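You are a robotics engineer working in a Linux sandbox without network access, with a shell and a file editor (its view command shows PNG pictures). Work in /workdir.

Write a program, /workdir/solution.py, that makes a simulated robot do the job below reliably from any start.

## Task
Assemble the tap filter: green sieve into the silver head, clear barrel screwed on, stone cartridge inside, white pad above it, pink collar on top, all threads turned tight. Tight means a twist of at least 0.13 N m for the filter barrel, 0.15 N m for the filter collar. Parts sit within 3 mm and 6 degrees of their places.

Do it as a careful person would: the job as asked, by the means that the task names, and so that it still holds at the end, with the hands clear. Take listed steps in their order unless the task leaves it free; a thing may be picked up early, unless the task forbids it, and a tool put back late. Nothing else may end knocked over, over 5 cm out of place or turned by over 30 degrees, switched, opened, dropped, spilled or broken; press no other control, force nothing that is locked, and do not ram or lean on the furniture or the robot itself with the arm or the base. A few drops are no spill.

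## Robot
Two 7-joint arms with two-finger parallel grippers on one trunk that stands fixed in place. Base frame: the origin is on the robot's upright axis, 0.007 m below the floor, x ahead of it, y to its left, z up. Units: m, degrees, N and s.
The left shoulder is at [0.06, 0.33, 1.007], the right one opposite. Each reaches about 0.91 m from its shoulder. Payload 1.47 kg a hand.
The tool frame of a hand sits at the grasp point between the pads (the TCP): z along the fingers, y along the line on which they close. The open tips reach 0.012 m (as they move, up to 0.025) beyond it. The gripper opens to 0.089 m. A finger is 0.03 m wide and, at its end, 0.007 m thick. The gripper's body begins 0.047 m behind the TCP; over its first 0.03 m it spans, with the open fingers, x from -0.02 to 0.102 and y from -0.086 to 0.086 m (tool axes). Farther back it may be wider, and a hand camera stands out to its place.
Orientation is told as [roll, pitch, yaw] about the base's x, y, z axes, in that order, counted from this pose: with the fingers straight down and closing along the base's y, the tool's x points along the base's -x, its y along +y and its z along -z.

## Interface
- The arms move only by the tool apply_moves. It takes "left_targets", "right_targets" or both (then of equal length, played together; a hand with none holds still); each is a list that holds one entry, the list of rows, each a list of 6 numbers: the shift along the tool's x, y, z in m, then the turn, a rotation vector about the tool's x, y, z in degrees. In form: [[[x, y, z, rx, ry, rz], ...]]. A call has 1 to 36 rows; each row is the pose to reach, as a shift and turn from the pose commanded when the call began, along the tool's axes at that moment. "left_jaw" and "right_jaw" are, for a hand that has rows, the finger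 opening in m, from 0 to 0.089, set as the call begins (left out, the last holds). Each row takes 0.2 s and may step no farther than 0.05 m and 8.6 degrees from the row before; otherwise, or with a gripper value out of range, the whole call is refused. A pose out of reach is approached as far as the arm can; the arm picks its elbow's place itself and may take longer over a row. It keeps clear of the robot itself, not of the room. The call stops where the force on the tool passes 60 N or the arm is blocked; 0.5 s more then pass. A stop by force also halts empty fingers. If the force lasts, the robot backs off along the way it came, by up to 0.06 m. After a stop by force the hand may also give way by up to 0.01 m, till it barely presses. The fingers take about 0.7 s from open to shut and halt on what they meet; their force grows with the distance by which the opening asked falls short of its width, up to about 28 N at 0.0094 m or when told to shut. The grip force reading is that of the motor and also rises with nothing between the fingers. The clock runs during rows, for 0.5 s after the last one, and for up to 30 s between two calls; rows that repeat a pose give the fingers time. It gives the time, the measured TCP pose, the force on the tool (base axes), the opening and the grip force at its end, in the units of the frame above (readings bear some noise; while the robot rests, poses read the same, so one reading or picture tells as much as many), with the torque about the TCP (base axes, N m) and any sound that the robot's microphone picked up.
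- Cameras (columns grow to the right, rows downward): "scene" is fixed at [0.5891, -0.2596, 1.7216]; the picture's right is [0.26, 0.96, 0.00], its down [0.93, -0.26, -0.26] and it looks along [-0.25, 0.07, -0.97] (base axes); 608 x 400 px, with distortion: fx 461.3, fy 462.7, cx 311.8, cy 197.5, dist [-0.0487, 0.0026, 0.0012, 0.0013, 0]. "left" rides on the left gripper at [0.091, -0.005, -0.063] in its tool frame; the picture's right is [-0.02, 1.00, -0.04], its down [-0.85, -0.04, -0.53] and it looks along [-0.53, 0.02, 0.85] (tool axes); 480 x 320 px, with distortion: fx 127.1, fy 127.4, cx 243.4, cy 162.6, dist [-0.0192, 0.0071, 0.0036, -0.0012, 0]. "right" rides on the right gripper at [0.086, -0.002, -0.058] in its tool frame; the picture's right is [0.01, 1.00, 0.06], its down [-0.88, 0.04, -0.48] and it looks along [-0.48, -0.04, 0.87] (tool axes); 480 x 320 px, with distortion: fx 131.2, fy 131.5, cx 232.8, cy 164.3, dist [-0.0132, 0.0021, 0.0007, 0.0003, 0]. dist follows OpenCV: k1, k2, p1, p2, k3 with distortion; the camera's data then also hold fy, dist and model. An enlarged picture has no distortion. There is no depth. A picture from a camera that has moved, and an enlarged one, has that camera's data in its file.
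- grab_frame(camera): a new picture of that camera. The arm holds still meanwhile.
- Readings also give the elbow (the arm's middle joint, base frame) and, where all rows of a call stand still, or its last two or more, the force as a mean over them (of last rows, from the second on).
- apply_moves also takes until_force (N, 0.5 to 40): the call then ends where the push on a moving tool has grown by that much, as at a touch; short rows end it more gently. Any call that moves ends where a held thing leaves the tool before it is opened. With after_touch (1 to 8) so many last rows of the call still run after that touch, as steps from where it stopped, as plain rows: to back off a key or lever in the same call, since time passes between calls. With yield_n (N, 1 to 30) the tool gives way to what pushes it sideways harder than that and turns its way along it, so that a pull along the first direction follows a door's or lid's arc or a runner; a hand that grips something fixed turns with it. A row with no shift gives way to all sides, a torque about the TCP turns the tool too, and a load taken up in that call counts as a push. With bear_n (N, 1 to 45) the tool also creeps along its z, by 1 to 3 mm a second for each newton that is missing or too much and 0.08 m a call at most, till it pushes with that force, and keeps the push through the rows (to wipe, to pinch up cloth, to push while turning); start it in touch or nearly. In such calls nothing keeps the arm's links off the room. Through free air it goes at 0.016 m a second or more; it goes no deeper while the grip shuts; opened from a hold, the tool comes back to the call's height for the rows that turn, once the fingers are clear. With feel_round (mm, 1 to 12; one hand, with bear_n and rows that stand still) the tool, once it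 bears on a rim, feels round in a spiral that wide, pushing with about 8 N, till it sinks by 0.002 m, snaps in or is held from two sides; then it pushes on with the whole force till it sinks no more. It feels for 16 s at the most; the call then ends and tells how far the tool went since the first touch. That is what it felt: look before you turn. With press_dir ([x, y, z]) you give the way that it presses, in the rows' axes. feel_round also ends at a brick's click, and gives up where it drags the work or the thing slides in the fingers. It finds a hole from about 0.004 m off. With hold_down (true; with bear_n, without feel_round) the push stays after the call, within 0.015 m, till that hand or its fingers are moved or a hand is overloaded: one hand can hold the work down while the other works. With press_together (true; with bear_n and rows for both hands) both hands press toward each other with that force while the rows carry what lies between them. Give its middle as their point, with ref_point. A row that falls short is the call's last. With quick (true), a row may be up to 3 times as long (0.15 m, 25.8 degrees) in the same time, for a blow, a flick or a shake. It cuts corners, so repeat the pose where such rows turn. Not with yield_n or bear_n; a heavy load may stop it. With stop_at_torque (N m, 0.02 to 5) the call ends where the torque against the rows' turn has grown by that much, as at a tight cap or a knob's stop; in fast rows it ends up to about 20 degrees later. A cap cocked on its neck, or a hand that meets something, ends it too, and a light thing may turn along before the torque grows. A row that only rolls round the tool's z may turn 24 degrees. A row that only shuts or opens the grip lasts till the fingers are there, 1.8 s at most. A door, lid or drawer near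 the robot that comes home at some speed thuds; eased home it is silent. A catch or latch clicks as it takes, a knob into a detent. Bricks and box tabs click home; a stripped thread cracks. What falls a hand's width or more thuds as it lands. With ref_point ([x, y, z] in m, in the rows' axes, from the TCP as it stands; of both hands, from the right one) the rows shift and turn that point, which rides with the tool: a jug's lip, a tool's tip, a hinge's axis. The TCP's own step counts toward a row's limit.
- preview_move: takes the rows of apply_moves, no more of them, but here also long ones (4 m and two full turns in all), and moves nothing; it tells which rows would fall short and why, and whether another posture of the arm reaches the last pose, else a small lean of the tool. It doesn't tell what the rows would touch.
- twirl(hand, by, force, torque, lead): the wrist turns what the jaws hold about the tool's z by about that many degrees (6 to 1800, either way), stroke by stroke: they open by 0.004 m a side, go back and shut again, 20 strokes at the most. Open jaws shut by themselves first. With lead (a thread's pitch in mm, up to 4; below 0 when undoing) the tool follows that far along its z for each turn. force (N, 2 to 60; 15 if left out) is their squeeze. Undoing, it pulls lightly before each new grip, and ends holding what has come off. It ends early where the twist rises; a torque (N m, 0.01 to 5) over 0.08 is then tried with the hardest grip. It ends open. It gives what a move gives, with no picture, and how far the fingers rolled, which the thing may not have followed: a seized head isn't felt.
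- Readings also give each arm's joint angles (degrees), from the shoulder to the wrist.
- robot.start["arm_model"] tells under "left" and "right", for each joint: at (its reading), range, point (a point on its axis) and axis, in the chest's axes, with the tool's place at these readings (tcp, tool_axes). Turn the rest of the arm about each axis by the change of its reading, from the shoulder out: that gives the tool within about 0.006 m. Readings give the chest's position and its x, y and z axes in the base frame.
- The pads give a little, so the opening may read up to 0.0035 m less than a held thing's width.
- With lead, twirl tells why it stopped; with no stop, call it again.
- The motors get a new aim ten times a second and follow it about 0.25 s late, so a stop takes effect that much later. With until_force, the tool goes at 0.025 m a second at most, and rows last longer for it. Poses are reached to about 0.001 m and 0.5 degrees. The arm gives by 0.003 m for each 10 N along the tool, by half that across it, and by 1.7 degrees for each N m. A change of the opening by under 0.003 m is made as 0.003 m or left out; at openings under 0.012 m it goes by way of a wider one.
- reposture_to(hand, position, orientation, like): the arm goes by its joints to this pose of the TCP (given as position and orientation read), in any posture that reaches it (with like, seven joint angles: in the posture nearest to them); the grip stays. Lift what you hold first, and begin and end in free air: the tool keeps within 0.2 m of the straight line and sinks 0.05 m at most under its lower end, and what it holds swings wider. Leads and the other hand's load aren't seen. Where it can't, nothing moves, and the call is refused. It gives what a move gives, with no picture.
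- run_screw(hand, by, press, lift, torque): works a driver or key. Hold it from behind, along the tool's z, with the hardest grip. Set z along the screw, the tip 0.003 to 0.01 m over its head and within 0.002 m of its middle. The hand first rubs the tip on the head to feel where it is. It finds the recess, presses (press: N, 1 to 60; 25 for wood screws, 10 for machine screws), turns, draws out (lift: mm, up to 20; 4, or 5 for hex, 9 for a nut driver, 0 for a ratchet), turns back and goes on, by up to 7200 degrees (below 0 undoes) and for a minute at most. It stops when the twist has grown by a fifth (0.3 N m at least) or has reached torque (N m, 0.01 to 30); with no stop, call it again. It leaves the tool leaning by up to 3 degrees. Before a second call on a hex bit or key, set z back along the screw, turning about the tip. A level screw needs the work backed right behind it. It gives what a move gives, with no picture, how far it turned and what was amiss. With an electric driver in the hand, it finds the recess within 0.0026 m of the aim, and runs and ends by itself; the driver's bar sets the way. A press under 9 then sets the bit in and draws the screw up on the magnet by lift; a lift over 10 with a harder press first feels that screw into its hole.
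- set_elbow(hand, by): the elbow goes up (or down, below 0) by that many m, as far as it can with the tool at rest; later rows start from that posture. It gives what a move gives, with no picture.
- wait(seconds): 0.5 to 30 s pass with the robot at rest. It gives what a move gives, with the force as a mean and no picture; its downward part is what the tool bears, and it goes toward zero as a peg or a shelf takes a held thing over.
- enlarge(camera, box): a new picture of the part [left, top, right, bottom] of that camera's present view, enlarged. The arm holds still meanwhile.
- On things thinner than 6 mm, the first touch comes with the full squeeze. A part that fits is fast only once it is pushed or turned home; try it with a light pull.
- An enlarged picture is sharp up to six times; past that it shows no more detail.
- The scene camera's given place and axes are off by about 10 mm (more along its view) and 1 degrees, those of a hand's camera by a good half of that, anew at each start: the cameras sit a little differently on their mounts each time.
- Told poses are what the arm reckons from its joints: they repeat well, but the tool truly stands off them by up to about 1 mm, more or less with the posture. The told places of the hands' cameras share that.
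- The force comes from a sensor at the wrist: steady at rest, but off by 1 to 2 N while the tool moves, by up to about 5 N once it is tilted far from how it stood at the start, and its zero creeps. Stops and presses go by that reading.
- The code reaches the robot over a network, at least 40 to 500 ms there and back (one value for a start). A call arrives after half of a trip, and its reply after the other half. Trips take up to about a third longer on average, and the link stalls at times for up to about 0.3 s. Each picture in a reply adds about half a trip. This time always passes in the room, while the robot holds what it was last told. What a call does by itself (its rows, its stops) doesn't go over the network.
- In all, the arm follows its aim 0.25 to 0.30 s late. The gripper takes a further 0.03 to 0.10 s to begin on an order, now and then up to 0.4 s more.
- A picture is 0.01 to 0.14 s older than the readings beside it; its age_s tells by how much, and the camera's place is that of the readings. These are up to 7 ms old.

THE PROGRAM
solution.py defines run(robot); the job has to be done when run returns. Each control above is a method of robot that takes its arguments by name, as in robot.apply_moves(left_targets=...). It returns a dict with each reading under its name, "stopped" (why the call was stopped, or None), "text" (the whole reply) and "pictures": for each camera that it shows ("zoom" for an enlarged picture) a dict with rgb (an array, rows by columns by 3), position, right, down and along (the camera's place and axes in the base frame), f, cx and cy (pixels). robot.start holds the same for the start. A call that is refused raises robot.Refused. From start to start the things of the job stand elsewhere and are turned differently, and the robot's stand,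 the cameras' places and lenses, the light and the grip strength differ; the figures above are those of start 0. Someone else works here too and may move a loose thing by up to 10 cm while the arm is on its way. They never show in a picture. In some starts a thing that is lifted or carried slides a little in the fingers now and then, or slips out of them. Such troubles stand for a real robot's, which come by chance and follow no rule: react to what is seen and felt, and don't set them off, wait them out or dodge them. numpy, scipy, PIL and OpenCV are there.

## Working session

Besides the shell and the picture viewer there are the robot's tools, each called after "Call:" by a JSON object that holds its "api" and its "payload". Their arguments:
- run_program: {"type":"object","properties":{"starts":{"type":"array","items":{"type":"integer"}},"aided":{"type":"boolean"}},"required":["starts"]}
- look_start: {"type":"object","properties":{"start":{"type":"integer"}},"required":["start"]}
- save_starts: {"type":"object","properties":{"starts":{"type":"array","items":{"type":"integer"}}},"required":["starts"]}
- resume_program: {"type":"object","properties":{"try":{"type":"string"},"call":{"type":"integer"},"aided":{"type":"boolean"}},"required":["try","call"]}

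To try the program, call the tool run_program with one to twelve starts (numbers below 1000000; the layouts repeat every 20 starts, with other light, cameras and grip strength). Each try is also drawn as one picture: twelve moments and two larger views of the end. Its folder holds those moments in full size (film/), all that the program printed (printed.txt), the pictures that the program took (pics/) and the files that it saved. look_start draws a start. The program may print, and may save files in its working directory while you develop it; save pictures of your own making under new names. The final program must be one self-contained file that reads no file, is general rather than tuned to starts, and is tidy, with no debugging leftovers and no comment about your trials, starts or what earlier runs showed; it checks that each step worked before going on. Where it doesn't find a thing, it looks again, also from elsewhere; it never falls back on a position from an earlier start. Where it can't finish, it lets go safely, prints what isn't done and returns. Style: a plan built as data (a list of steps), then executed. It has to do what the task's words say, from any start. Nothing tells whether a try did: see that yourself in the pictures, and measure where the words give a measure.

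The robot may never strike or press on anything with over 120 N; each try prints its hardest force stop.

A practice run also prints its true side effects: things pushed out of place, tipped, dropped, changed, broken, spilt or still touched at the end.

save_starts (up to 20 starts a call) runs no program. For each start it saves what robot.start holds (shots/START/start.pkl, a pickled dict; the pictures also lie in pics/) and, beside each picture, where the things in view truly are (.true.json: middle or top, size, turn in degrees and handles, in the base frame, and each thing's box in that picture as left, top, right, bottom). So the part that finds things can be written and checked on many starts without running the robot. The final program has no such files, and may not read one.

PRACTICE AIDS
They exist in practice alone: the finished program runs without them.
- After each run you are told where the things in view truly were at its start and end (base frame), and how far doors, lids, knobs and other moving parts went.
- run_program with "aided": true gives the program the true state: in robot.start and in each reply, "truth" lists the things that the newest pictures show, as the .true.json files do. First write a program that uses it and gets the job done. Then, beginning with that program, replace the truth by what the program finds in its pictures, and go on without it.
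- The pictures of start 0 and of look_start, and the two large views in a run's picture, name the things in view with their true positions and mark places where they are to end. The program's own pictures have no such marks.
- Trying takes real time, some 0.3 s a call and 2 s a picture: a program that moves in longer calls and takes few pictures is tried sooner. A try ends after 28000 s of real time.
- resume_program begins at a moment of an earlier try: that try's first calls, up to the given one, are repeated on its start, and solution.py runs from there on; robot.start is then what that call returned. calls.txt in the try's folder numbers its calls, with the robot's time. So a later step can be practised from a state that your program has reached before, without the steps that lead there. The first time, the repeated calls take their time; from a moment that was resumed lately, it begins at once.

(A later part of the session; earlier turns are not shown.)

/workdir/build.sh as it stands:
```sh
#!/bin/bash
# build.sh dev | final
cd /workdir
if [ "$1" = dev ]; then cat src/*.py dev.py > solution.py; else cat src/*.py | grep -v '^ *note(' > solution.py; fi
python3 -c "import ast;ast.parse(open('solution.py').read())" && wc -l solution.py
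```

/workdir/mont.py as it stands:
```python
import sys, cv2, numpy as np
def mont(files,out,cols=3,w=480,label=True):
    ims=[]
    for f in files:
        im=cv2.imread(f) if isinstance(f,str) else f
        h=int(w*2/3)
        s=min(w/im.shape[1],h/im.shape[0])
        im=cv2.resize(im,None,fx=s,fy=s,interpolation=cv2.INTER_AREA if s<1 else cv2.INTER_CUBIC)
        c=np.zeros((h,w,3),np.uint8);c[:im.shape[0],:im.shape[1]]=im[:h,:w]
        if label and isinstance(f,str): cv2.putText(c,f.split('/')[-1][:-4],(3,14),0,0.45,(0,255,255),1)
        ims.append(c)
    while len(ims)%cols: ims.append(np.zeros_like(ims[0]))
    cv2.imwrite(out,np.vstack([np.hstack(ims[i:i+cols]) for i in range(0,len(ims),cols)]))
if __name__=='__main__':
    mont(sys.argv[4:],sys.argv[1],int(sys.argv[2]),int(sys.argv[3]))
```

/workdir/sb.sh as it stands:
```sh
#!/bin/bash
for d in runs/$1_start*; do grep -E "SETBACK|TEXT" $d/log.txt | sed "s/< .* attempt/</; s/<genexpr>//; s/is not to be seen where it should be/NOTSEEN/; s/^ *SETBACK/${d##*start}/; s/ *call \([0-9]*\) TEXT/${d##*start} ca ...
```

```bash
cd /workdir && cat src/20_vision.py; ./build.sh dev
```

```text
# ---------------------------------------------------------------- seeing
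# A fit places a shape: [x, y, z of its foot, scale, lean x, lean y].

OWN_STAND = 0.2  # nearer than this, a camera sees the robot itself


def upright_fits(feet, scale):
    return np.c_[feet, np.tile([scale, 0, 0], (len(feet), 1))]


def ring_points(rings, fits, eye, count):
    """Points on the arcs seen from the eye, as an array of fits by rings by count by 3."""
    radius, height = (np.array([ring[i] for ring in rings])[:, None] * MM for i in (0, 1))
    angles = np.radians([np.linspace(*ring[2], count) for ring in rings])
    local = np.stack([radius * np.cos(angles), radius * np.sin(angles), height + 0 * angles], axis=-1)
    facing = np.outer(bearing((eye - fits[:, :3]).T), UP)
    frames = turn(np.c_[fits[:, 4:], np.zeros(len(fits))]) @ turn(facing) * fits[:, 3, None, None]
    return fits[:, None, None, :3] + local @ frames.transpose(0, 2, 1)[:, None]


def box_around(foot, reach, height):
    return foot + [reach * level(angle) + z * UP for angle in range(0, 360, 30) for z in (0, height)]


class Picture:
    """A picture from a hand's camera, placed by what is known of that camera's error."""

    def __init__(self, arm, data):
        self.arm, self.data, self.rgb = arm, data, data["rgb"].astype(np.float32)
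        self.told_axes = np.column_stack([data[k] for k in ("right", "down", "along")])
        self.fields = {}

    @property
    def eye(self):
        return self.data["position"] + self.told_axes @ self.arm.camera_error[:3]

    @property
    def axes(self):
        return self.told_axes @ turn(self.arm.camera_error[3:])

    def project(self, points):
        seen = (points - self.eye) @ self.axes
        x, y = (seen[..., i] / np.maximum(seen[..., 2], 1e-3) for i in (0, 1))
        if "dist" in self.data:
            k1, k2, p1, p2, _ = self.data["dist"]
            r2 = x * x + y * y
            gain = 1 + k1 * r2 + k2 * r2 * r2
            x, y = (x * gain + 2 * p1 * x * y + p2 * (r2 + 2 * x * x),
                    y * gain + 2 * p2 * x * y + p1 * (r2 + 2 * y * y))
        f = self.data["f"]
        pixels = np.stack([self.data["cx"] + f * x, self.data["cy"] + self.data.get("fy", f) * y], axis=-1)
        return pixels.clip(-1e4, 1e4).astype(np.float32)

    def pixel_size(self, point):
        return (point - self.eye) @ self.axes[:, 2] / self.data["f"]

    def colours(self, points):
        """The colours at a grid of points; not a number where they are out of view."""
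        return cv2.remap(self.rgb + 5, self.project(points), None, cv2.INTER_LINEAR, borderValue=[np.nan] * 3)

    def edges(self, spread):
        """The edges' strength against their surroundings, as vectors at twice their angle."""
        if spread not in self.fields:
            red, green, blue = cv2.split(cv2.GaussianBlur(self.rgb + 8, (0, 0), 0.8))
            image = np.dstack([np.sqrt((red + green + blue) / 3), 25 * (red - green) / (red + green + 30)])
            dx, dy = cv2.Sobel(image, -1, 1, 0) / 8, cv2.Sobel(image, -1, 0, 1) / 8
            field = np.dstack([(dx * dx - dy * dy).sum(axis=2), (2 * dx * dy).sum(axis=2)])
            strength = np.sqrt(length(field)) + 1e-6
            around = np.sqrt(cv2.GaussianBlur(strength ** 2, (0, 0), 6)) + 0.08
            self.fields[spread] = cv2.GaussianBlur(field / (strength * around)[..., None], (0, 0), spread)
        return self.fields[spread]

    def match(self, rings, fits, spread, count):
        """For each fit, how well the rings lie on edges."""
        pixels = self.project(ring_points(rings, fits, self.eye, count + 2))
        tx, ty = np.moveaxis(pixels[:, :, 2:] - pixels[:, :, :-2], -1, 0).reshape(2, len(fits), -1)
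        field = cv2.remap(self.edges(spread), pixels[:, :, 1:-1].reshape(len(fits), -1, 2), None, cv2.INTER_LINEAR)
        across = (field[..., 0] * (ty * ty - tx * tx) - field[..., 1] * 2 * tx * ty) / (tx * tx + ty * ty + 1e-9)
        weights = np.repeat([end - start for _, _, (start, end) in rings], count)
        return across @ weights / weights.sum()

    def refine(self, rings, fit, free, spreads):
        """Climbs to the best fit nearby, changing only the numbers listed in free. Returns it with its match."""
        pixel, radius = self.pixel_size(fit[:3]), rings[0][0] * MM
        units = np.diag([pixel, pixel, pixel, pixel / radius, *[np.degrees(pixel / radius)] * 2])[list(free)]
        moves = np.array(list(itertools.product((0, -1, 1), repeat=len(free)))) @ units
        for spread in spreads:
            step = spread
            for _ in range(40):
                scores = self.match(rings, fit + step * moves, spread, 48)
                fit = fit + step * moves[scores.argmax()]
                if scores.argmax() == 0:
                    step /= 2
                    if step < spread / 10:
                        break
        return fit, scores.max()

    def looks(self, shape, fit):
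        """The redness, blueness and lightness of the shape's face at this fit."""
        rings = ring_points([(*shape.face, WHOLE), (0.8 * shape.width, 0, WHOLE)], fit[None], self.eye, 32)[0]
        face, ground = (ring[~np.isnan(ring[:, 0])] for ring in np.log(self.colours(rings)))
        if len(face) < 16 or len(ground) == 0:
            return [np.nan] * 3
        red, green, blue = np.median(face, axis=0) - np.log(np.median(self.rgb[::4, ::4], axis=(0, 1)) + 5)
        return red - green, blue - green, np.median(face) - np.median(ground)

    def looks_like(self, shape, fit):
        ranges = shape.redness, shape.blueness, shape.lightness
        return all(low <= value <= high for value, (low, high) in zip(self.looks(shape, fit), ranges))

    def find(self, shape, height, scale, allowed):
        """The best sighting of the shape upright at about this height, with its foot where allowed, or None."""
        radius, top = (size * MM * scale for size in shape.rings[0][:2])
        rows, columns = np.mgrid[0:self.rgb.shape[0]:3, 0:self.rgb.shape[1]:3]
        rays = np.dstack([columns - self.data["cx"], rows - self.data["cy"], 0 * rows + self.data["f"]]) @ self.axes.T
        rays = rays[rays[..., 2] < 0]
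        feet = self.eye + rays * (height + top - self.eye[2]) / rays[:, 2:] - top * UP
        fits = upright_fits(feet[allowed(feet)], scale)
        if len(fits) == 0:
            return None
        spread = 2.0 if self.arm.calibrated or radius < 30 * self.pixel_size(np.median(fits[:, :3], axis=0)) else 4.0
        scores, sightings = self.match(shape.rings, fits, spread, 14), []
        for _ in range(4):
            start = fits[scores.argmax()]
            if scores.max() < 0.1:
                break
            scores[length(fits - start) < radius] = 0
            start, _ = self.refine(shape.rings, start, (0, 1) if self.arm.calibrated else (0, 1, 3), [spread])
            fit, score = self.refine(shape.rings, start, (0, 1, 3), (1.2, 0.6))
            if score > shape.least_match and abs(fit[3] / scale - 1) < 0.16 and self.looks_like(shape, fit):
                sightings.append(Sighting(self, fit, score))
        return best_of(sightings)

    def counter_corner(self, height, headings):
        """Where the dark counter's front edge meets the side wall, and the heading into the counter, or None."""
        below = np.r_[self.eye[:2], height]
        depths, offsets = np.arange(-0.45, 0.75, 0.005), np.arange(-0.7, 0.75, 0.005)

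        def darkening(image):
            """The strength and the index of the last row across which the image gets much darker."""
            rows = np.nansum(np.clip(image[:-2] - image[2:], -0.25, 0.25), axis=1)
            return rows.max(), np.flatnonzero(rows >= 0.6 * rows.max())[-1] + 1

        def lines(heading):
            points = below + depths[:, None, None] * level(heading) + offsets[:, None] * level(heading + 90)
            image = np.log(self.colours(points).mean(axis=2) + 5)
            image[points[..., 0] < OWN_STAND] = np.nan
            front_strength, front = darkening(image[depths < 0.25])
            wall_strength, wall = darkening(image[front:front + 90, offsets < -0.05].T)
            return front_strength, wall_strength, points[front, wall], heading

        front, wall, corner, heading = max(map(lines, headings), key=lambda found: found[0] + found[1] / 2)
        return (corner, heading) if front > 12 and wall > 9 else None

    def upright_bars(self, feet):
        """For each foot, how much lighter a thin bar above it is than what lies on both sides of it."""
        aside = np.cross(feet - self.eye, UP)
        aside = (0.016 * aside / length(aside)[:, None])[:, None]
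        bars = feet[:, None] + np.linspace(0.035, 0.115, 17)[:, None] * UP
        left, middle, right = (np.log(self.colours(bars + side * aside).mean(axis=2)) for side in (-1, 0, 1))
        return np.nan_to_num(middle - np.maximum(left, right)).clip(0, 0.3).mean(axis=1)

    def light_bodies(self, feet, radius):
        """For each foot, how clearly a light body of this radius stands out there against the counter."""
        rings = [(radius - 10, 20, NEAR), (radius + 10, 15, NEAR)]
        points = ring_points(rings, upright_fits(feet, 1.0), self.eye, 24)
        inside, outside = (np.log(self.colours(points[:, ring]).mean(axis=2)) for ring in (0, 1))
        return np.nan_to_num(inside - outside).clip(0, 0.6).mean(axis=1)


class Sighting:
    def __init__(self, picture, fit, score):
        self.picture, self.fit, self.score = picture, fit, score
        self.seen = (fit[:3] - picture.eye) @ picture.axes / fit[3]

    def foot(self, scale):
        """Where the thing is, judging its distance by its known size."""
        return self.picture.eye + self.picture.axes @ self.seen * scale


def best_of(sightings):
    return max(filter(None, sightings), key=lambda sighting: sighting.score, default=None)


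def solve_camera(sightings, height):
    """The camera's error, the scale and the foot that explain sightings of one thing standing at this height."""
    doubts = np.array([6 * MM] * 3 + [0.6] * 3)
    pictures = [sighting.picture for sighting in sightings]
    seen = np.array([sighting.seen for sighting in sightings])
    eyes, axes = np.array([p.data["position"] for p in pictures]), np.array([p.told_axes for p in pictures])

    def misses(unknowns):
        error, scale, foot = unknowns[:6] * doubts, unknowns[6], np.r_[unknowns[7:], height]
        feet = eyes + np.einsum("nij,nj->ni", axes, error[:3] + scale * seen @ turn(error[3:]).T)
        rays = (foot - eyes) / length(foot - eyes)[:, None] ** 2
        return np.r_[np.cross(feet - foot, rays).ravel() / 0.002, ((feet - foot) * rays).sum(axis=1) / 0.012, unknowns[:6]]

    solution = least_squares(misses, np.r_[np.zeros(6), 1.0, sightings[0].fit[:2]], loss="soft_l1")
    note("camera", solution.x[:6] * doubts * [1e3, 1e3, 1e3, 1, 1, 1], solution.x[6], np.abs(solution.fun[:-6]).max(), len(sightings)) if len(sightings) > 8 else 0
    if np.abs(solution.fun).max() > 6:
        raise Setback("the camera's views do not agree")
    return solution.x[:6] * doubts, solution.x[6], np.r_[solution.x[7:], height]


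1480 solution.py
```

Call:
{"api": "run_program", "payload": {"starts": [80,81,82,83,84,85,86,87,88,89,97,93], "aided": true}}

```text
start 80: the program ran to its end; ended at 624 s after 367 calls; force stops 0; side effects: none; picture: runs/040_start80/film.png
truly, at the start (base frame, m): filter head middle [0.377, -0.393, 0.77], turned -4.0 degrees; filter sieve middle [0.29, -0.438, 0.767], turned 91.0 degrees; stone cartridge middle [0.485, -0.142, 0.774], turned 43.0 degrees; filter pad middle [0.598, -0.332, 0.763], turned 31.0 degrees; filter barrel middle [0.403, -0.054, 0.784], turned -112.0 degrees; filter collar middle [0.34, -0.301, 0.77], turned -56.0 degrees; kitchen scale tare button middle [0.542, 0.041, 0.776], slid to -0.0 (shut 0.0, open 0.002); dial middle [0.615, -0.03, 0.805], turned to -0.0 degrees (shut 0.0, open 355.0); measuring jug middle [0.629, -0.194, 0.83], turned -115.0 degrees; kitchen timer middle [0.615, -0.03, 0.774], turned -76.0 degrees; kitchen scale middle [0.572, 0.138, 0.766], turned -50.0 degrees; rice cooker heat dial middle [0.772, -0.455, 0.808], turned to 210.0 degrees (shut 210.0, open 0.0)
truly, at the end (base frame, m): filter head middle [0.398, -0.22, 0.77], turned 4.0 degrees; filter sieve middle [0.399, -0.221, 0.772], turned 122.0 degrees; stone cartridge middle [0.399, -0.221, 0.799], turned -77.0 degrees; filter pad middle [0.398, -0.222, 0.821], turned -101.0 degrees; filter barrel middle [0.398, -0.22, 0.801], turned 26.0 degrees; filter collar middle [0.398, -0.22, 0.832], turned -24.0 degrees; measuring jug middle [0.629, -0.194, 0.83], turned -115.0 degrees
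truly, parts that move: kitchen scale tare button slides from 0 (shut) to 2 (open) mm: -0 at the start, -0 to -0 on the way, -0 at the end; dial turns from 0 (shut) to 355 (open) degrees: -0 at the start, -0 to -0 on the way, -0 at the end; rice cooker heat dial turns from 210 (shut) to 0 (open) degrees: 210 at the start, 210 to 210 on the way, 210 at the end; food cupboard door turns from 0 (shut) to 88 (open) degrees: 0 at the start, 0 to 0 on the way, 0 at the end; top drawer slides from 0 (shut) to 380 (open) mm: 0 at the start, 0 to 0 on the way, 0 at the end
The tap filter is assembled.

start 81: the program ran to its end; ended at 598 s after 308 calls; force stops 0; side effects: none; picture: runs/040_start81/film.png
truly, at the start (base frame, m): filter head middle [0.651, -0.027, 0.77], turned 16.0 degrees; filter sieve middle [0.699, 0.114, 0.768], turned 161.0 degrees; stone cartridge middle [0.578, 0.128, 0.774], turned -36.0 degrees; filter pad middle [0.909, 0.144, 0.763], turned -138.0 degrees; filter barrel middle [0.672, -0.137, 0.785], turned 105.0 degrees; filter collar middle [0.471, 0.173, 0.771], turned -17.0 degrees; dial middle [0.639, 0.298, 0.806], turned to 0.0 degrees (shut 0.0, open 355.0); kitchen scale tare button middle [0.441, 0.435, 0.777], slid to -0.0 (shut 0.0, open 0.002); kitchen timer middle [0.639, 0.298, 0.775], turned -60.0 degrees; kitchen scale middle [0.526, 0.492, 0.767], turned -89.0 degrees
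truly, at the end (base frame, m): filter head middle [0.581, 0.033, 0.77], turned -32.0 degrees; filter sieve middle [0.582, 0.033, 0.772], turned 116.0 degrees; stone cartridge middle [0.581, 0.033, 0.799], turned -27.0 degrees; filter pad middle [0.909, 0.144, 0.763], turned -138.0 degrees; filter barrel middle [0.581, 0.033, 0.802], turned 87.0 degrees; filter collar middle [0.471, 0.173, 0.771], turned -17.0 degrees; kitchen scale tare button middle [0.441, 0.435, 0.777], slid to -0.0 (shut 0.0, open 0.002); kitchen scale middle [0.526, 0.492, 0.767], turned -89.0 degrees
truly, parts that move: dial turns from 0 (shut) to 355 (open) degrees: 0 at the start, 0 to 0 on the way, 0 at the end; kitchen scale tare button slides from 0 (shut) to 2 (open) mm: -0 at the start, -0 to -0 on the way, -0 at the end; food cupboard door turns from 0 (shut) to 88 (open) degrees: 0 at the start, 0 to 0 on the way, 0 at the end; rice cooker heat dial turns from 210 (shut) to 0 (open) degrees: 210 at the start, 210 to 210 on the way, 210 at the end; top drawer slides from 0 (shut) to 380 (open) mm: 0 at the start, 0 to 0 on the way, 0 at the end; middle drawer slides from 0 (shut) to 380 (open) mm: 0 at the start, 0 to 0 on the way, 0 at the end
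Setback while trying to turn the barrel tight: the head is not to be seen where it should be
Setback while trying to lay the pad on the cartridge: neither hand can get at the pad
Setback while trying to lay the pad on the cartridge: neither hand can get at the pad
Setback while trying to lay the pad on the cartridge: neither hand can get at the pad
Not done: lay the pad on the cartridge; screw the collar on; turn the collar tight; check the collar's seat; take the hands away

start 82: the program ran to its end; ended at 622 s after 345 calls; force stops 0; side effects: none; picture: runs/040_start82/film.png
truly, at the start (base frame, m): filter head middle [0.732, -0.25, 0.768], turned 110.0 degrees; filter sieve middle [0.703, -0.386, 0.766], turned -71.0 degrees; stone cartridge middle [0.683, -0.138, 0.772], turned 92.0 degrees; filter pad middle [0.606, -0.149, 0.762], turned -90.0 degrees; filter barrel middle [0.796, -0.095, 0.782], turned 78.0 degrees; filter collar middle [0.754, -0.181, 0.769], turned -51.0 degrees
truly, at the end (base frame, m): filter head middle [0.694, -0.255, 0.768], turned 153.0 degrees; filter sieve middle [0.694, -0.255, 0.77], turned -17.0 degrees; stone cartridge middle [0.693, -0.255, 0.795], turned 101.0 degrees; filter pad middle [0.694, -0.255, 0.815], turned -74.0 degrees; filter barrel middle [0.694, -0.255, 0.797], turned -86.0 degrees; filter collar middle [0.694, -0.255, 0.825], turned 113.0 degrees
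truly, parts that move: food cupboard door turns from 0 (shut) to 88 (open) degrees: 0 at the start, 0 to 0 on the way, 0 at the end; dial turns from 0 (shut) to 355 (open) degrees: 0 at the start, 0 to 0 on the way, 0 at the end; kitchen scale tare button slides from 0 (shut) to 2 (open) mm: -0 at the start, -0 to -0 on the way, -0 at the end; top drawer slides from 0 (shut) to 380 (open) mm: 51.2 at the start, 51.2 to 51.2 on the way, 51.2 at the end; middle drawer slides from 0 (shut) to 380 (open) mm: 72.6 at the start, 72.6 to 72.6 on the way, 72.6 at the end; rice cooker heat dial turns from 210 (shut) to 0 (open) degrees: 210 at the start, 210 to 210 on the way, 210 at the end
Setback while trying to put the sieve into the head: the sieve is not to be seen where it should be
The tap filter is assembled.

start 83: the program ran to its end; ended at 866 s after 397 calls; force stops 0; side effects: none; picture: runs/040_start83/film.png
truly, at the start (base frame, m): filter head middle [0.553, 0.112, 0.769], turned 63.0 degrees; filter sieve middle [0.601, -0.261, 0.767], turned 49.0 degrees; stone cartridge middle [0.448, -0.351, 0.773], turned -84.0 degrees; filter pad middle [0.509, -0.083, 0.762], turned 91.0 degrees; filter barrel middle [0.413, -0.229, 0.784], turned 120.0 degrees; filter collar middle [0.479, -0.018, 0.77], turned 162.0 degrees; dial middle [0.655, -0.024, 0.805], turned to 0.0 degrees (shut 0.0, open 355.0); kitchen timer middle [0.655, -0.024, 0.774], turned -71.0 degrees; kitchen scale tare button middle [0.617, 0.254, 0.776], slid to -0.0 (shut 0.0, open 0.002); measuring jug middle [0.696, -0.159, 0.829], turned -39.0 degrees; kitchen scale middle [0.715, 0.225, 0.766], turned -139.0 degrees; top drawer middle [0.578, 0.215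, 0.627], slid to 0.0 (shut 0.0, open 0.38)
truly, at the end (base frame, m): filter head middle [0.552, 0.108, 0.769], turned 175.0 degrees; filter sieve middle [0.552, 0.108, 0.771], turned 157.0 degrees; stone cartridge middle [0.551, 0.109, 0.798], turned 146.0 degrees; filter pad middle [0.551, 0.109, 0.82], turned -40.0 degrees; filter barrel middle [0.552, 0.108, 0.8], turned 58.0 degrees; filter collar middle [0.552, 0.108, 0.83], turned -168.0 degrees; measuring jug middle [0.696, -0.159, 0.829], turned -39.0 degrees
truly, parts that move: dial turns from 0 (shut) to 355 (open) degrees: 0 at the start, 0 to 0 on the way, 0 at the end; kitchen scale tare button slides from 0 (shut) to 2 (open) mm: -0 at the start, -0 to -0 on the way, -0 at the end; top drawer slides from 0 (shut) to 380 (open) mm: 0 at the start, 0 to 0 on the way, 0 at the end; food cupboard door turns from 0 (shut) to 88 (open) degrees: 0 at the start, 0 to 0 on the way, 0 at the end; rice cooker heat dial turns from 210 (shut) to 0 (open) degrees: 210 at the start, 210 to 210 on the way, 210 at the end; middle drawer slides from 0 (shut) to 380 (open) mm: 68.3 at the start, 68.3 to 68.3 on the way, 68.3 at the end
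The tap filter is assembled.

start 84: the program ran to its end; ended at 514 s after 319 calls; force stops 0; side effects: none; picture: runs/040_start84/film.png
truly, at the start (base frame, m): filter head middle [0.598, -0.181, 0.752], turned 126.0 degrees; filter sieve middle [0.451, -0.128, 0.75], turned 116.0 degrees; stone cartridge middle [0.547, -0.289, 0.756], turned -3.0 degrees; filter pad middle [0.473, -0.325, 0.745], turned -117.0 degrees; filter barrel middle [0.617, 0.001, 0.766], turned -74.0 degrees; filter collar middle [0.49, -0.491, 0.752], turned -160.0 degrees; kitchen scale tare button middle [0.633, 0.2, 0.759], slid to -0.0 (shut 0.0, open 0.002); dial middle [0.743, -0.042, 0.788], turned to -0.0 degrees (shut 0.0, open 355.0)
truly, at the end (base frame, m): filter head middle [0.6, -0.183, 0.752], turned 104.0 degrees; filter sieve middle [0.601, -0.183, 0.754], turned 102.0 degrees; stone cartridge middle [0.6, -0.183, 0.78], turned 23.0 degrees; filter pad middle [0.601, -0.183, 0.801], turned -83.0 degrees; filter barrel middle [0.6, -0.183, 0.782], turned 100.0 degrees; filter collar middle [0.6, -0.183, 0.811], turned 119.0 degrees
truly, parts that move: kitchen scale tare button slides from 0 (shut) to 2 (open) mm: -0 at the start, -0 to -0 on the way, -0 at the end; dial turns from 0 (shut) to 355 (open) degrees: -0 at the start, -0 to -0 on the way, -0 at the end; rice cooker heat dial turns from 210 (shut) to 0 (open) degrees: 210 at the start, 210 to 210 on the way, 210 at the end; food cupboard door turns from 0 (shut) to 88 (open) degrees: 0 at the start, 0 to 0 on the way, 0 at the end; top drawer slides from 0 (shut) to 380 (open) mm: 0 at the start, 0 to 0 on the way, 0 at the end; middle drawer slides from 0 (shut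) to 380 (open) mm: 54.6 at the start, 54.6 to 54.6 on the way, 54.6 at the end
The tap filter is assembled.

start 85: the program ran to its end; ended at 529 s after 330 calls; force stops 0; side effects: none; picture: runs/040_start85/film.png
truly, at the start (base frame, m): filter head middle [0.646, -0.099, 0.766], turned 168.0 degrees; filter sieve middle [0.625, -0.034, 0.764], turned 95.0 degrees; stone cartridge middle [0.705, -0.282, 0.77], turned 20.0 degrees; filter pad middle [0.63, -0.272, 0.759], turned -33.0 degrees; filter barrel middle [0.789, -0.102, 0.781], turned -43.0 degrees; filter collar middle [0.609, -0.457, 0.767], turned 23.0 degrees
truly, at the end (base frame, m): filter head middle [0.648, -0.099, 0.766], turned -141.0 degrees; filter sieve middle [0.647, -0.099, 0.768], turned 157.0 degrees; stone cartridge middle [0.648, -0.099, 0.795], turned -145.0 degrees; filter pad middle [0.648, -0.099, 0.817], turned 162.0 degrees; filter barrel middle [0.648, -0.099, 0.797], turned -42.0 degrees; filter collar middle [0.648, -0.099, 0.828], turned 177.0 degrees
truly, parts that move: dial turns from 0 (shut) to 355 (open) degrees: 0 at the start, 0 to 0 on the way, 0 at the end; kitchen scale tare button slides from 0 (shut) to 2 (open) mm: -0 at the start, -0 to -0 on the way, -0 at the end; rice cooker heat dial turns from 210 (shut) to 0 (open) degrees: 210 at the start, 210 to 210 on the way, 210 at the end; food cupboard door turns from 0 (shut) to 88 (open) degrees: 0 at the start, 0 to 0 on the way, 0 at the end; top drawer slides from 0 (shut) to 380 (open) mm: 75.2 at the start, 75.2 to 75.2 on the way, 75.2 at the end; middle drawer slides from 0 (shut) to 380 (open) mm: 75.7 at the start, 75.7 to 75.7 on the way, 75.7 at the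 end
The tap filter is assembled.

start 86: the program ran to its end; ended at 809 s after 423 calls; force stops 0; side effects: none; picture: runs/040_start86/film.png
truly, at the start (base frame, m): filter head middle [0.644, 0.165, 0.753], turned -54.0 degrees; filter sieve middle [0.46, 0.121, 0.751], turned -179.0 degrees; stone cartridge middle [0.536, 0.029, 0.757], turned -126.0 degrees; filter pad middle [0.526, -0.113, 0.746], turned 86.0 degrees; filter barrel middle [0.513, 0.128, 0.767], turned 155.0 degrees; filter collar middle [0.663, -0.05, 0.754], turned 60.0 degrees; kitchen scale tare button middle [0.59, 0.341, 0.76], slid to -0.0 (shut 0.0, open 0.002); measuring jug middle [0.8, -0.074, 0.813], turned -87.0 degrees
truly, at the end (base frame, m): filter head middle [0.622, 0.037, 0.753], turned 25.0 degrees; filter sieve middle [0.622, 0.037, 0.755], turned -110.0 degrees; stone cartridge middle [0.622, 0.038, 0.781], turned -139.0 degrees; filter pad middle [0.621, 0.038, 0.803], turned 64.0 degrees; filter barrel middle [0.622, 0.037, 0.784], turned 169.0 degrees; filter collar middle [0.622, 0.037, 0.814], turned -33.0 degrees
truly, parts that move: kitchen scale tare button slides from 0 (shut) to 2 (open) mm: -0 at the start, -0 to -0 on the way, -0 at the end; food cupboard door turns from 0 (shut) to 88 (open) degrees: 0 at the start, 0 to 0 on the way, 0 at the end; dial turns from 0 (shut) to 355 (open) degrees: 0 at the start, 0 to 0 on the way, 0 at the end; rice cooker heat dial turns from 210 (shut) to 0 (open) degrees: 210 at the start, 210 to 210 on the way, 210 at the end; top drawer slides from 0 (shut) to 380 (open) mm: 26.7 at the start, 26.7 to 26.7 on the way, 26.7 at the end
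The tap filter is assembled.

start 87: the program ran to its end; ended at 671 s after 417 calls; force stops 0; side effects: none; picture: runs/040_start87/film.png
truly, at the start (base frame, m): filter head middle [0.558, 0.04, 0.757], turned 33.0 degrees; filter sieve middle [0.478, 0.073, 0.755], turned -144.0 degrees; stone cartridge middle [0.534, -0.178, 0.761], turned 41.0 degrees; filter pad middle [0.526, -0.048, 0.751], turned 107.0 degrees; filter barrel middle [0.437, -0.183, 0.77], turned 112.0 degrees; filter collar middle [0.657, -0.294, 0.758], turned 36.0 degrees; kitchen scale tare button middle [0.582, 0.181, 0.765], slid to -0.0 (shut 0.0, open 0.002); kitchen scale middle [0.617, 0.276, 0.755], turned -53.0 degrees; dial middle [0.71, 0.041, 0.794], turned to 0.0 degrees (shut 0.0, open 355.0); kitchen timer middle [0.71, 0.041, 0.764], turned -51.0 degrees; measuring jug middle [0.743, -0.108, 0.819], turned -68.0 degrees; top drawer middle [0.498, 0.269, 0.616], slid to 0.0 (shut 0.0, open 0.38)
truly, at the end (base frame, m): filter head middle [0.526, 0.107, 0.757], turned -101.0 degrees; filter sieve middle [0.527, 0.107, 0.759], turned 78.0 degrees; stone cartridge middle [0.527, 0.106, 0.783], turned -157.0 degrees; filter pad middle [0.527, 0.107, 0.803], turned -89.0 degrees; filter barrel middle [0.526, 0.107, 0.785], turned 65.0 degrees; filter collar middle [0.526, 0.107, 0.813], turned -70.0 degrees
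truly, parts that move: kitchen scale tare button slides from 0 (shut) to 2 (open) mm: -0 at the start, -0 to -0 on the way, -0 at the end; dial turns from 0 (shut) to 355 (open) degrees: 0 at the start, 0 to 0 on the way, 0 at the end; top drawer slides from 0 (shut) to 380 (open) mm: 0 at the start, 0 to 0 on the way, 0 at the end; food cupboard door turns from 0 (shut) to 88 (open) degrees: 0 at the start, 0 to 0 on the way, 0 at the end; rice cooker heat dial turns from 210 (shut) to 0 (open) degrees: 210 at the start, 210 to 210 on the way, 210 at the end
Setback while trying to put the sieve into the head: the head is not to be seen where it should be
The tap filter is assembled.

start 88: the program ran to its end; ended at 676 s after 369 calls; force stops 0; side effects: none; picture: runs/040_start88/film.png
truly, at the start (base frame, m): filter head middle [0.571, -0.359, 0.762], turned 16.0 degrees; filter sieve middle [0.448, -0.271, 0.76], turned -113.0 degrees; stone cartridge middle [0.588, -0.264, 0.766], turned -120.0 degrees; filter pad middle [0.415, -0.517, 0.755], turned -150.0 degrees; filter barrel middle [0.489, -0.196, 0.777], turned -37.0 degrees; filter collar middle [0.567, -0.533, 0.763], turned -68.0 degrees; kitchen scale tare button middle [0.678, -0.041, 0.768], slid to -0.0 (shut 0.0, open 0.002); kitchen scale middle [0.766, 0.01, 0.758], turned -92.0 degrees; dial middle [0.773, -0.187, 0.797], turned to 0.0 degrees (shut 0.0, open 355.0); measuring jug middle [0.802, -0.385, 0.822], turned -75.0 degrees
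truly, at the end (base frame, m): filter head middle [0.572, -0.36, 0.762], turned 88.0 degrees; filter sieve middle [0.572, -0.36, 0.764], turned -46.0 degrees; stone cartridge middle [0.573, -0.359, 0.792], turned -114.0 degrees; filter pad middle [0.573, -0.36, 0.815], turned -150.0 degrees; filter barrel middle [0.572, -0.36, 0.795], turned -124.0 degrees; filter collar middle [0.572, -0.36, 0.826], turned 176.0 degrees
truly, parts that move: kitchen scale tare button slides from 0 (shut) to 2 (open) mm: -0 at the start, -0 to -0 on the way, -0 at the end; dial turns from 0 (shut) to 355 (open) degrees: 0 at the start, 0 to 0 on the way, 0 at the end; food cupboard door turns from 0 (shut) to 88 (open) degrees: 0 at the start, 0 to 0 on the way, 0 at the end; rice cooker heat dial turns from 210 (shut) to 0 (open) degrees: 210 at the start, 210 to 210 on the way, 210 at the end; top drawer slides from 0 (shut) to 380 (open) mm: 34.4 at the start, 34.4 to 34.4 on the way, 34.4 at the end
The tap filter is assembled.

start 89: the program ran to its end; ended at 238 s after 179 calls; force stops 0; side effects: none; picture: runs/040_start89/film.png
truly, at the start (base frame, m): filter head middle [0.464, -0.389, 0.771], turned 101.0 degrees; filter sieve middle [0.549, -0.152, 0.769], turned 3.0 degrees; stone cartridge middle [0.493, 0.01, 0.775], turned -131.0 degrees; filter pad middle [0.731, -0.436, 0.764], turned 70.0 degrees; filter barrel middle [0.624, -0.057, 0.786], turned -178.0 degrees; filter collar middle [0.466, -0.071, 0.772], turned -52.0 degrees; kitchen scale tare button middle [0.648, 0.124, 0.778], slid to -0.0 (shut 0.0, open 0.002); dial middle [0.69, 0.002, 0.806], turned to 0.0 degrees (shut 0.0, open 355.0); kitchen timer middle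 [0.69, 0.002, 0.776], turned -75.0 degrees; kitchen scale middle [0.686, 0.218, 0.768], turned -55.0 degrees; top drawer middle [0.563, 0.233, 0.628], slid to 0.0 (shut 0.0, open 0.38); measuring jug middle [0.8, -0.171, 0.831], turned -106.0 degrees
truly, at the end (base frame, m): filter head middle [0.593, -0.258, 0.771], turned 86.0 degrees; filter sieve middle [0.593, -0.257, 0.789], turned -10.0 degrees; stone cartridge middle [0.493, 0.01, 0.775], turned -131.0 degrees; filter pad middle [0.731, -0.436, 0.764], turned 70.0 degrees; filter barrel middle [0.593, -0.258, 0.808], turned 53.0 degrees; filter collar middle [0.562, -0.068, 0.772], turned -53.0 degrees
truly, parts that move: kitchen scale tare button slides from 0 (shut) to 2 (open) mm: -0 at the start, -0 to -0 on the way, -0 at the end; dial turns from 0 (shut) to 355 (open) degrees: 0 at the start, 0 to 0 on the way, 0 at the end; top drawer slides from 0 (shut) to 380 (open) mm: 0 at the start, 0 to 0 on the way, 0 at the end; food cupboard door turns from 0 (shut) to 88 (open) degrees: 0 at the start, 0 to 0 on the way, 0 at the end; rice cooker heat dial turns from 210 (shut) to 0 (open) degrees: 210 at the start, 210 to 210 on the way, 210 at the end
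Setback while trying to calibrate the right camera: the collar is not to be seen where it should be
Setback while trying to stand the head where there is room: the head slipped out of the fingers
Setback while trying to screw the barrel on: the barrel rides on the rim
Setback while trying to screw the barrel on: the right hand fell short of its pose
Setback while trying to screw the barrel on: the barrel is not to be seen where it should be
Not done: screw the barrel on; turn the barrel tight; check the barrel's seat; put the cartridge into the barrel; lay the pad on the cartridge; screw the collar on; turn the collar tight; check the collar's seat; take the hands away

start 97: the program ran to its end; ended at 468 s after 305 calls; force stops 0; side effects: none; picture: runs/040_start97/film.png
truly, at the start (base frame, m): filter head middle [0.462, -0.378, 0.759], turned 81.0 degrees; filter sieve middle [0.544, -0.606, 0.757], turned 36.0 degrees; stone cartridge middle [0.479, -0.131, 0.763], turned 57.0 degrees; filter pad middle [0.727, -0.627, 0.752], turned -108.0 degrees; filter barrel middle [0.467, -0.527, 0.774], turned -3.0 degrees; filter collar middle [0.499, -0.246, 0.76], turned -117.0 degrees; measuring jug middle [0.676, -0.426, 0.819], turned -50.0 degrees; kitchen scale tare button middle [0.684, -0.041, 0.765], slid to -0.0 (shut 0.0, open 0.002)
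truly, at the end (base frame, m): filter head middle [0.606, -0.225, 0.759], turned -120.0 degrees; filter sieve middle [0.607, -0.225, 0.761], turned -169.0 degrees; stone cartridge middle [0.607, -0.224, 0.788], turned 62.0 degrees; filter pad middle [0.727, -0.627, 0.752], turned -108.0 degrees; filter barrel middle [0.606, -0.225, 0.791], turned 53.0 degrees; filter collar middle [0.499, -0.246, 0.76], turned -117.0 degrees; measuring jug middle [0.676, -0.426, 0.819], turned -50.0 degrees
truly, parts that move: kitchen scale tare button slides from 0 (shut) to 2 (open) mm: -0 at the start, -0 to -0 on the way, -0 at the end; dial turns from 0 (shut) to 355 (open) degrees: 0 at the start, 0 to 0 on the way, 0 at the end; top drawer slides from 0 (shut) to 380 (open) mm: 0 at the start, 0 to 0 on the way, 0 at the end; rice cooker heat dial turns from 210 (shut) to 0 (open) degrees: 210 at the start, 210 to 210 on the way, 210 at the end; food cupboard door turns from 0 (shut) to 88 (open) degrees: 0 at the start, 0 to 0 on the way, 0 at the end; middle drawer slides from 0 (shut) to 380 (open) mm: 0 at the start, 0 to 0 on the way, 0 at the end
Setback while trying to lay the pad on the cartridge: neither hand can get at the pad
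Setback while trying to lay the pad on the cartridge: neither hand can get at the pad
Setback while trying to lay the pad on the cartridge: neither hand can get at the pad
Not done: lay the pad on the cartridge; screw the collar on; turn the collar tight; check the collar's seat; take the hands away

start 93: the program ran to its end; ended at 738 s after 399 calls; force stops 0; side effects: none; picture: runs/040_start93/film.png
truly, at the start (base frame, m): filter head middle [0.626, -0.178, 0.761], turned -54.0 degrees; filter sieve middle [0.668, -0.041, 0.759], turned -113.0 degrees; stone cartridge middle [0.669, 0.114, 0.765], turned 105.0 degrees; filter pad middle [0.823, -0.303, 0.754], turned 64.0 degrees; filter barrel middle [0.549, -0.017, 0.776], turned 89.0 degrees; filter collar middle [0.615, -0.332, 0.761], turned -121.0 degrees; kitchen scale tare button middle [0.649, 0.241, 0.767], slid to -0.0 (shut 0.0, open 0.002); kitchen scale middle [0.745, 0.277, 0.757], turned -102.0 degrees; measuring jug middle [0.772, -0.072, 0.82], turned -106.0 degrees
truly, at the end (base frame, m): filter head middle [0.581, -0.132, 0.761], turned 87.0 degrees; filter sieve middle [0.581, -0.133, 0.763], turned 39.0 degrees; stone cartridge middle [0.581, -0.131, 0.791], turned 168.0 degrees; filter pad middle [0.582, -0.132, 0.814], turned 144.0 degrees; filter barrel middle [0.581, -0.132, 0.793], turned 55.0 degrees; filter collar middle [0.581, -0.132, 0.825], turned 125.0 degrees
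truly, parts that move: kitchen scale tare button slides from 0 (shut) to 2 (open) mm: -0 at the start, -0 to -0 on the way, -0 at the end; dial turns from 0 (shut) to 355 (open) degrees: 0 at the start, 0 to 0 on the way, 0 at the end; top drawer slides from 0 (shut) to 380 (open) mm: 0 at the start, 0 to 0 on the way, 0 at the end; middle drawer slides from 0 (shut) to 380 (open) mm: 41.7 at the start, 41.7 to 41.7 on the way, 41.7 at the end; food cupboard door turns from 0 (shut) to 88 (open) degrees: 0 at the start, 0 to 0 on the way, 0 at the end; rice cooker heat dial turns from 210 (shut) to 0 (open) degrees: 210 at the start, 210 to 210 on the way, 210 at the end
The tap filter is assembled.
```

```bash
cd /workdir && ls runs | tail -14; ./sb.sh 040; cat mock.py | head -120
```

```text
039_start77
039_start78
040_start80
040_start81
040_start82
040_start83
040_start84
040_start85
040_start86
040_start87
040_start88
040_start89
040_start93
040_start97
81 call 175 zoom 46 the head NOTSEEN < attempt tighten check_load sight _si2
81 call 281 zoom 72 neither hand can get at the pad < drop_in bring_over take lift _si2
81 call 295 zoom 78 neither hand can get at the pad < drop_in bring_over take lift _si2
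81 call 306 zoom 84 neither hand can get at the pad < drop_in bring_over take lift _si2
82 call 64 zoom 27 the sieve NOTSEEN < pick _c close_on sight _si2
87 call 63 zoom 25 the head NOTSEEN < attempt drop_in bring_over sight _si2
89 call 24 zoom 9 the collar NOTSEEN < calibrate sight _si2
89 call 80 zoom 32 the head slipped out of the fingers < move _p play take_in _si2
89 call 139 zoom 51 the barrel rides on the rim < screw_on _si2
89 call 144 zoom 51 the right hand fell short of its pose < set_down reach try_reach move _si2
89 call 175 zoom 65 the barrel NOTSEEN < lift pick glance sight _si2
97 call 277 zoom 56 neither hand can get at the pad < drop_in bring_over take lift _si2
97 call 292 zoom 62 neither hand can get at the pad < drop_in bring_over take lift _si2
97 call 303 zoom 68 neither hand can get at the pad < drop_in bring_over take lift _si2
"""kinematic dry run of the plan: python3 mock.py first last [v]"""
import os;os.environ["OMP_NUM_THREADS"]=os.environ["OPENBLAS_NUM_THREADS"]="1"
from data import *
import sys,pickle,time,io,contextlib,traceback
from scipy.spatial.transform import Rotation
S=lib('50');np.set_printoptions(precision=3,suppress=True,linewidth=200)
NAMES=[p.name for p in S.PARTS]
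def layout(L):
    T={}
    for f in glob.glob(f'shots/{L}/pics/*.true.json')+glob.glob(f'shots/{L+20}/pics/*.true.json'):
        for t in json.load(open(f))['things']: T[t['name'].split()[-1]]=t
    for f in glob.glob(f'runs/022_start{L+40}/truth0.json'): T.update(json.load(open(f)))
    r=room_of(S,L,ROOMS[str(L)][3])
    uv={k:r.local(np.array(T[k]['centre']))[:2] for k in NAMES+['jug','timer'] if k in T}
    h=T['jug']['yaw']-r.heading if 'jug' in T else 0
    uv['jug']=uv['jug']-.015*S.level(h)[:2] if 'jug' in T else np.array([.42,.33]);uv.setdefault('timer',np.array([.38,.49]))
    return uv,T['head']['size'][0]/.0477,h
LAY=[layout(L) for L in range(20)]
COOK={6:(.644,.26),7:(.588,.255),0:(.604,.197),1:(.546,.19),2:(.632,.162),3:(.58,.2),4:(.637,.167),5:(.573,.247),8:(.618,.203),9:(.633,.203),10:(.616,.22),11:(.573,.217),12:(.635,.13),13:(.635,.226),14:(.583,.178),15:(.547,.194),16:(.621,.135),17:(.64,.173),18:(.639,.272),19:(.668,.243)}
def scene(seed):
    rng=np.random.default_rng(seed);L=seed%20;r=room_of(S,L,ROOMS[str(L)][3]);uv,scale,h=LAY[L];uv=dict(uv)
    if seed>=40:
        for _ in range(1000):
            uv,_,h=LAY[rng.integers(20)];uv=dict(uv);ps=[uv[n]+rng.normal(0,.01,2) for n in NAMES];ps=[np.maximum(ps[i],[.025,.045]) for i in rng.permutation(6)];uv.update(zip(NAMES,ps))
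            w=r.world(np.c_[ps,np.zeros(6)])
            d=np.minimum(*[S.length(w-[.06,y,1.007]) for y in(.33,-.33)])
            if d.max()<0.9 and min(S.length(a-b) for i,a in enumerate(ps) for b in ps[:i])>.053 and S.length(np.array(ps)-uv['jug']-.015*S.level(h)[:2]).min()>.1: break
        scale=rng.uniform(.9,1.04)
    return r,{k:r.world([*v,0]) for k,v in uv.items()},scale,h+r.heading,rng
def mock(seed,verbose=False):
    room,W,scale,handle,rng=scene(seed)
    start=pickle.load(open(f'shots/{seed%20}/start.pkl','rb'))
    robot=types.SimpleNamespace(start=start,Refused=KeyError);job=S.Job(robot);ev=[]
    def put(a,pose,q):
        R=a.readings;R[a.side+'_position']=pose[:3].copy();R[a.side+'_joint angles']=q
        R[a.side+'_orientation']=Rotation.from_matrix(S.axes_of(pose)@S.FINGERS_DOWN).as_euler('xyz',degrees=True);a.aim=pose
    def play(a,poses,jaw=None,**o):
        if jaw is not None: a.readings[a.side+'_finger_gap']=min(jaw,.089)
        poses=np.array(poses)
        for p in list(poses[::3])+[poses[-1]]:
            q=a.model.solve(a.joints,p,rounds=30)
            if q is None or q[3]<26: ev.append('short@'+traceback.extract_stack()[-3].name);a.aim=poses[-1];return None
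            put(a,p,q)
    S.Arm.play=play
    def reposture(a,pose,q=None): job.hops=getattr(job,"hops",0)+1;put(a,pose,a.model.upright_posture(pose) if q is None else q)
    S.Arm.reposture=reposture
    S.Arm.squeeze=S.Arm.pinch=lambda a,w:a.set_jaw(w)
    def feel(a,goal,slow=0):
        by=traceback.extract_stack()[-2].name
        if by=='feel_height': goal=S.shifted(goal,(.03 if slow>.03 else .006)*S.UP)
        if by=='screw_on': goal=S.shifted(goal,.006*S.UP)
        if by=='set_down': W[a.load.shape.name]=np.r_[(goal[:3]+S.axes_of(goal)@a.load.foot)[:2]+rng.normal(0,.001,2),room.corner[2]]
        a.play(S.between(a.aim,goal,.01));return by in('feel_height','screw_on','set_down')
    S.Arm.feel=feel
    def find_room(j):
        j.left.reposture(S.make_pose([0.36,0.42,1.08],240));j.right.reposture(S.make_pose([0.42,-0.12,1.09],200,45))
        j.room=S.Room(room.corner.copy(),room.heading);j.scale=scale;j.rest(j.left)
        j.overview=types.SimpleNamespace(counter_corner=lambda *a:None,light_bodies=lambda f,r:1-S.length(f-room.world([*COOK[seed%20],0])))
    pic=types.SimpleNamespace(upright_bars=lambda feet:0.3*(S.length(feet-W['jug']-S.JUG_HANDLE*S.level(handle))<.012))
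    S.Arm.close_up=lambda a,p:pic
    S.Job.recognise=lambda j,pics,shapes,al:{s.name:W[s.name] for s in shapes} if pics else {}
    S.Job.sight=lambda j,a,sh,foot,d=0:types.SimpleNamespace(fit=np.r_[W[sh.name],scale,0,0],foot=lambda s:W[sh.name])
    S.solve_camera=lambda ss,h:(np.zeros(6),scale,ss[0].fit[:3])
    S.Job.check_load=lambda j:None
    S.Job.twist=lambda j,foot,a,b,t:j.right.move(j.right.load.pose(foot,a-rng.uniform(10,70)))
    if not hasattr(S,'_co'): S._co=S.Job.close_on
    def co(j,a,sh,above,grasp):
        t=round(grasp[3:5]@S.level(grasp[5]+90)[:2])
        if t or a.side=='left': ev.append('%s:%s%d'%(sh.name[:3],a.side[0],t))
        S._co(j,a,sh,above,grasp)
    S.Job.close_on=co
    t0=time.process_time();find_room(job);bad=None
    for step in S.PLAN[1:]:
        out=io.StringIO()
        with contextlib.redirect_stdout(out): ok=S.carry_out(job,step)
        if out.getvalue(): ev.append('SB[%s]x%d'%(out.getvalue().split('\n')[0][24:],out.getvalue().count('\n')))
        if not ok: bad=step;break
    return job,W,ev,bad,time.process_time()-t0
S.TRIES_PER_STEP=2;S._head_seen=lambda j:0
def line(seed):
    job,W,ev,bad,t=mock(seed)
    return bad,any('SB' in e or 'short' in e for e in ev) or t>25,'%d %s %.0fs hops %d work%s %s'%(seed,'FAIL' if bad else "ok",t,job.hops,job.room.local(W['head'])[:2].round(2),' '.join(ev))
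def line2(seed):
    b,a,l=line(seed);return bool(b),a,l
if __name__=='__main__':
    import multiprocessing as mp
    seeds=range(int(sys.argv[1]),int(sys.argv[2])) if ',' not in sys.argv[1] else [int(x) for x in sys.argv[1].split(',') if x]
    with mp.Pool(2) as P: R=P.map(line2,seeds,1)
    for b,a,l in R:
        if a or 'v' in sys.argv: print(l)
    print('failed',sum(b for b,_,_ in R),'of',len(R))
```

```bash
cd /workdir && cat runs/040_start89/log.txt | cut -c1-190; cat data.py | head -60
```

```text
## call 0 t=0 cpu=0 find the counter
## call 7 t=17 cpu=1 find the parts
   MAP tim[ 6. 14.] col[-4.  6.] sie[0. 3.] car[-3. 10.] pad[ 0. -7.] bar[-4.  5.] hea[-4. -7.] z0 -9.0 scale 0.970/1.009
## call 15 t=21 cpu=5 feel the counter's height
## call 18 t=34 cpu=5 calibrate the right camera
   calibrating on collar
   SETBACK call 24 zoom 9 the collar is not to be seen where it should be < <genexpr> attempt calibrate sight _si2
   calibrating on sieve
   camera [ 2.45 -6.48  8.46  0.15 -0.08  0.22] 1.012 0.650 9
## call 53 t=78 cpu=10 measure where things stand
   MAP tim[3. 2.] col[ 0. -1.] sie[ 0. -1.] car[ 1. -1.] pad[-0.  0.] bar[ 1. -0.] hea[-0.  1.] z0 0.4 scale 1.012/1.009
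## call 61 t=83 cpu=13 stand the head where there is room
   walk right 11 [ 17. -40.  11. 148. -20.  31.  38.]
   walked [ -0. -10.   2. 155. -57.  29. 105.] [ 0.17 -0.11 -0.11]
   pick head right call 74 uv [0.06 0.11] yaw-easy -45 tilt 30 [  0 -10   2 155 -57  29 105]
   pre [0.53 0.81 0.31] 0.999
   call 80 apply_moves STOPPED stopped in row 6 (right hand): the held thing left the tool; the commanded pose is now the measured one
   SETBACK call 80 zoom 32 the head slipped out of the fingers < move _p play take_in _si2
## call 91 t=118 cpu=17 put the sieve into the head
   pick sieve right call 93 uv [0.16 0.34] yaw-easy -75 tilt 0 [ 23  18  -3 114   1  48  74]
   overhead [-0.33  0.07 -0.  ]
   pre [-0.16  0.09 -0.  ] 0.997
   load sieve lean [-0.33  0.06] told [-0.03  0.36] 3d [-2.1  -0.32  2.34] upright [ 0.25 -0.36] 0.974
   lined up [-0.14 -0.63  0.13 -0.03  0.36] [-0.63  0.55 -0.19] [ 0.03 -0.36]
   proud sieve -0.086
   TRUE hea[0. 0. 0.] t0 sie[ 0.  0. -0.] t0
## call 116 t=155 cpu=18 screw the barrel on
   pick barrel right call 118 uv [0.24 0.43] yaw-easy -25 tilt 0 [21 36  6 83 -4 62 27]
   overhead [-0.07  0.26 -0.  ]
   pre [ 0.02  0.02 -0.  ] 1.003
   load barrel lean [-1.71 -0.85] told [0.07 0.21] 3d [ 0.42  0.29 -0.92] upright [0.96 0.53] 0.982
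   lined up [-0.52 -0.63 -0.02 -1.71 -0.85] [0.41 0.25 0.75] [ 0.13 -0.41]
   hover [ 0.01 -0.04]
   caught [-1.59  0.94]
   touch barrel [0.81 0.15 0.95]
   turned [-1.2  0.   4.7] [0.09 0.01 0.01] [-0.8  -0.32  1.82]
   SETBACK call 139 zoom 51 the barrel rides on the rim < carry_out <genexpr> attempt screw_on _si2
   SETBACK call 144 zoom 51 the right hand fell short of its pose < set_down reach try_reach move _si2
   SETBACK call 175 zoom 65 the barrel is not to be seen where it should be < lift pick glance sight _si2
## end call 179 t=238 cpu=26
import glob,json,numpy as np,cv2,types
from common import loadpic
from mont import mont
def lib(upto='40'):
    ns={'__name__':'sol'}
    import sys;sys.modules['sol']=m=types.ModuleType('sol')
    src=''.join(open(f).read() for f in sorted(glob.glob('/workdir/src/*.py')) if f.split('/')[-1][:2]<=upto)
    open('/workdir/tmp/built.py','w').write(src)
    m.note=lambda *a:0
    exec(compile(src,'/workdir/tmp/built.py','exec'),m.__dict__)
    return m
STARTS=[40,41,42,44,45,46,47,48,49,51,52,53]
ROOMS=json.load(open('/workdir/rooms.json'))
def run022(S,s):
    d=f'/workdir/runs/022_start{s}'
    fs=[f for f in sorted(glob.glob(d+'/pics/*.png')) if '/000_' not in f and 'scene' not in f]
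    meta=json.load(open(d+'/meta.json'));T=json.load(open(d+'/truth0.json'))
    assert len(fs)==len(meta)
    arm=types.SimpleNamespace(camera_error=np.zeros(6))
    out=[]
    for f,m in zip(fs,meta):
        p=S.Picture(arm,loadpic(f));p.tag=m['tag'];p.truth={k:np.array(v) for k,v in m['truth'].items()};p.file=f;p.tool=np.array(m['pos']);p.tool_axes=np.array(m['axes'])
        out.append(p)
    return arm,out,T

def draw(S,p,items,crop=True,z=2):
    im=cv2.resize(p.rgb[:,:,::-1].copy(),None,fx=z,fy=z,interpolation=cv2.INTER_CUBIC)
    for rings,f,txt in items:
        px=p.project(S.ring_points(rings,np.array(f,float)[None],p.eye,24)).reshape(-1,2)
        for x,y in px: cv2.circle(im,(int((x+.5)*z),int((y+.5)*z)),1,(0,255,255),-1)
        cv2.putText(im,txt,(int(px[:,0].min()*z),int(px[:,1].max()*z)+18),0,0.6,(0,255,255),2)
    return im
def room_of(S,s,z0):
    th,u0,v0=ROOMS[str(s%20)][:3];th=np.degrees(th)
    return S.Room(u0*S.level(th)+v0*S.level(th+90)+z0*S.UP,th)

def zooms(run,s): return sorted(glob.glob(f'/workdir/runs/{run:03d}_start{s}/pics/*zoom.png'),key=lambda f:int(f.split('/')[-1].split('_')[0]))

def job_of(S,f):
    import pickle
    d=pickle.load(open(f,'rb'))
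    robot=types.SimpleNamespace(start=d['start'])
    j=S.Job(robot);j.left.readings.update(d['readings'])
    j.room=S.Room(None,None);vars(j.room).update(d['room']);j.scale=d['scale']
    by={p.name:p for p in S.PARTS};j.built=[by[n] for n in d['built']]
    for s,v in d['arms'].items():
        a=getattr(j,s);vars(a).update(v)
        if a.load: a.load=S.Load(**dict(a.load,shape=j.stack if a.load['shape']=='head' else by[a.load['shape']]))
    return j
```

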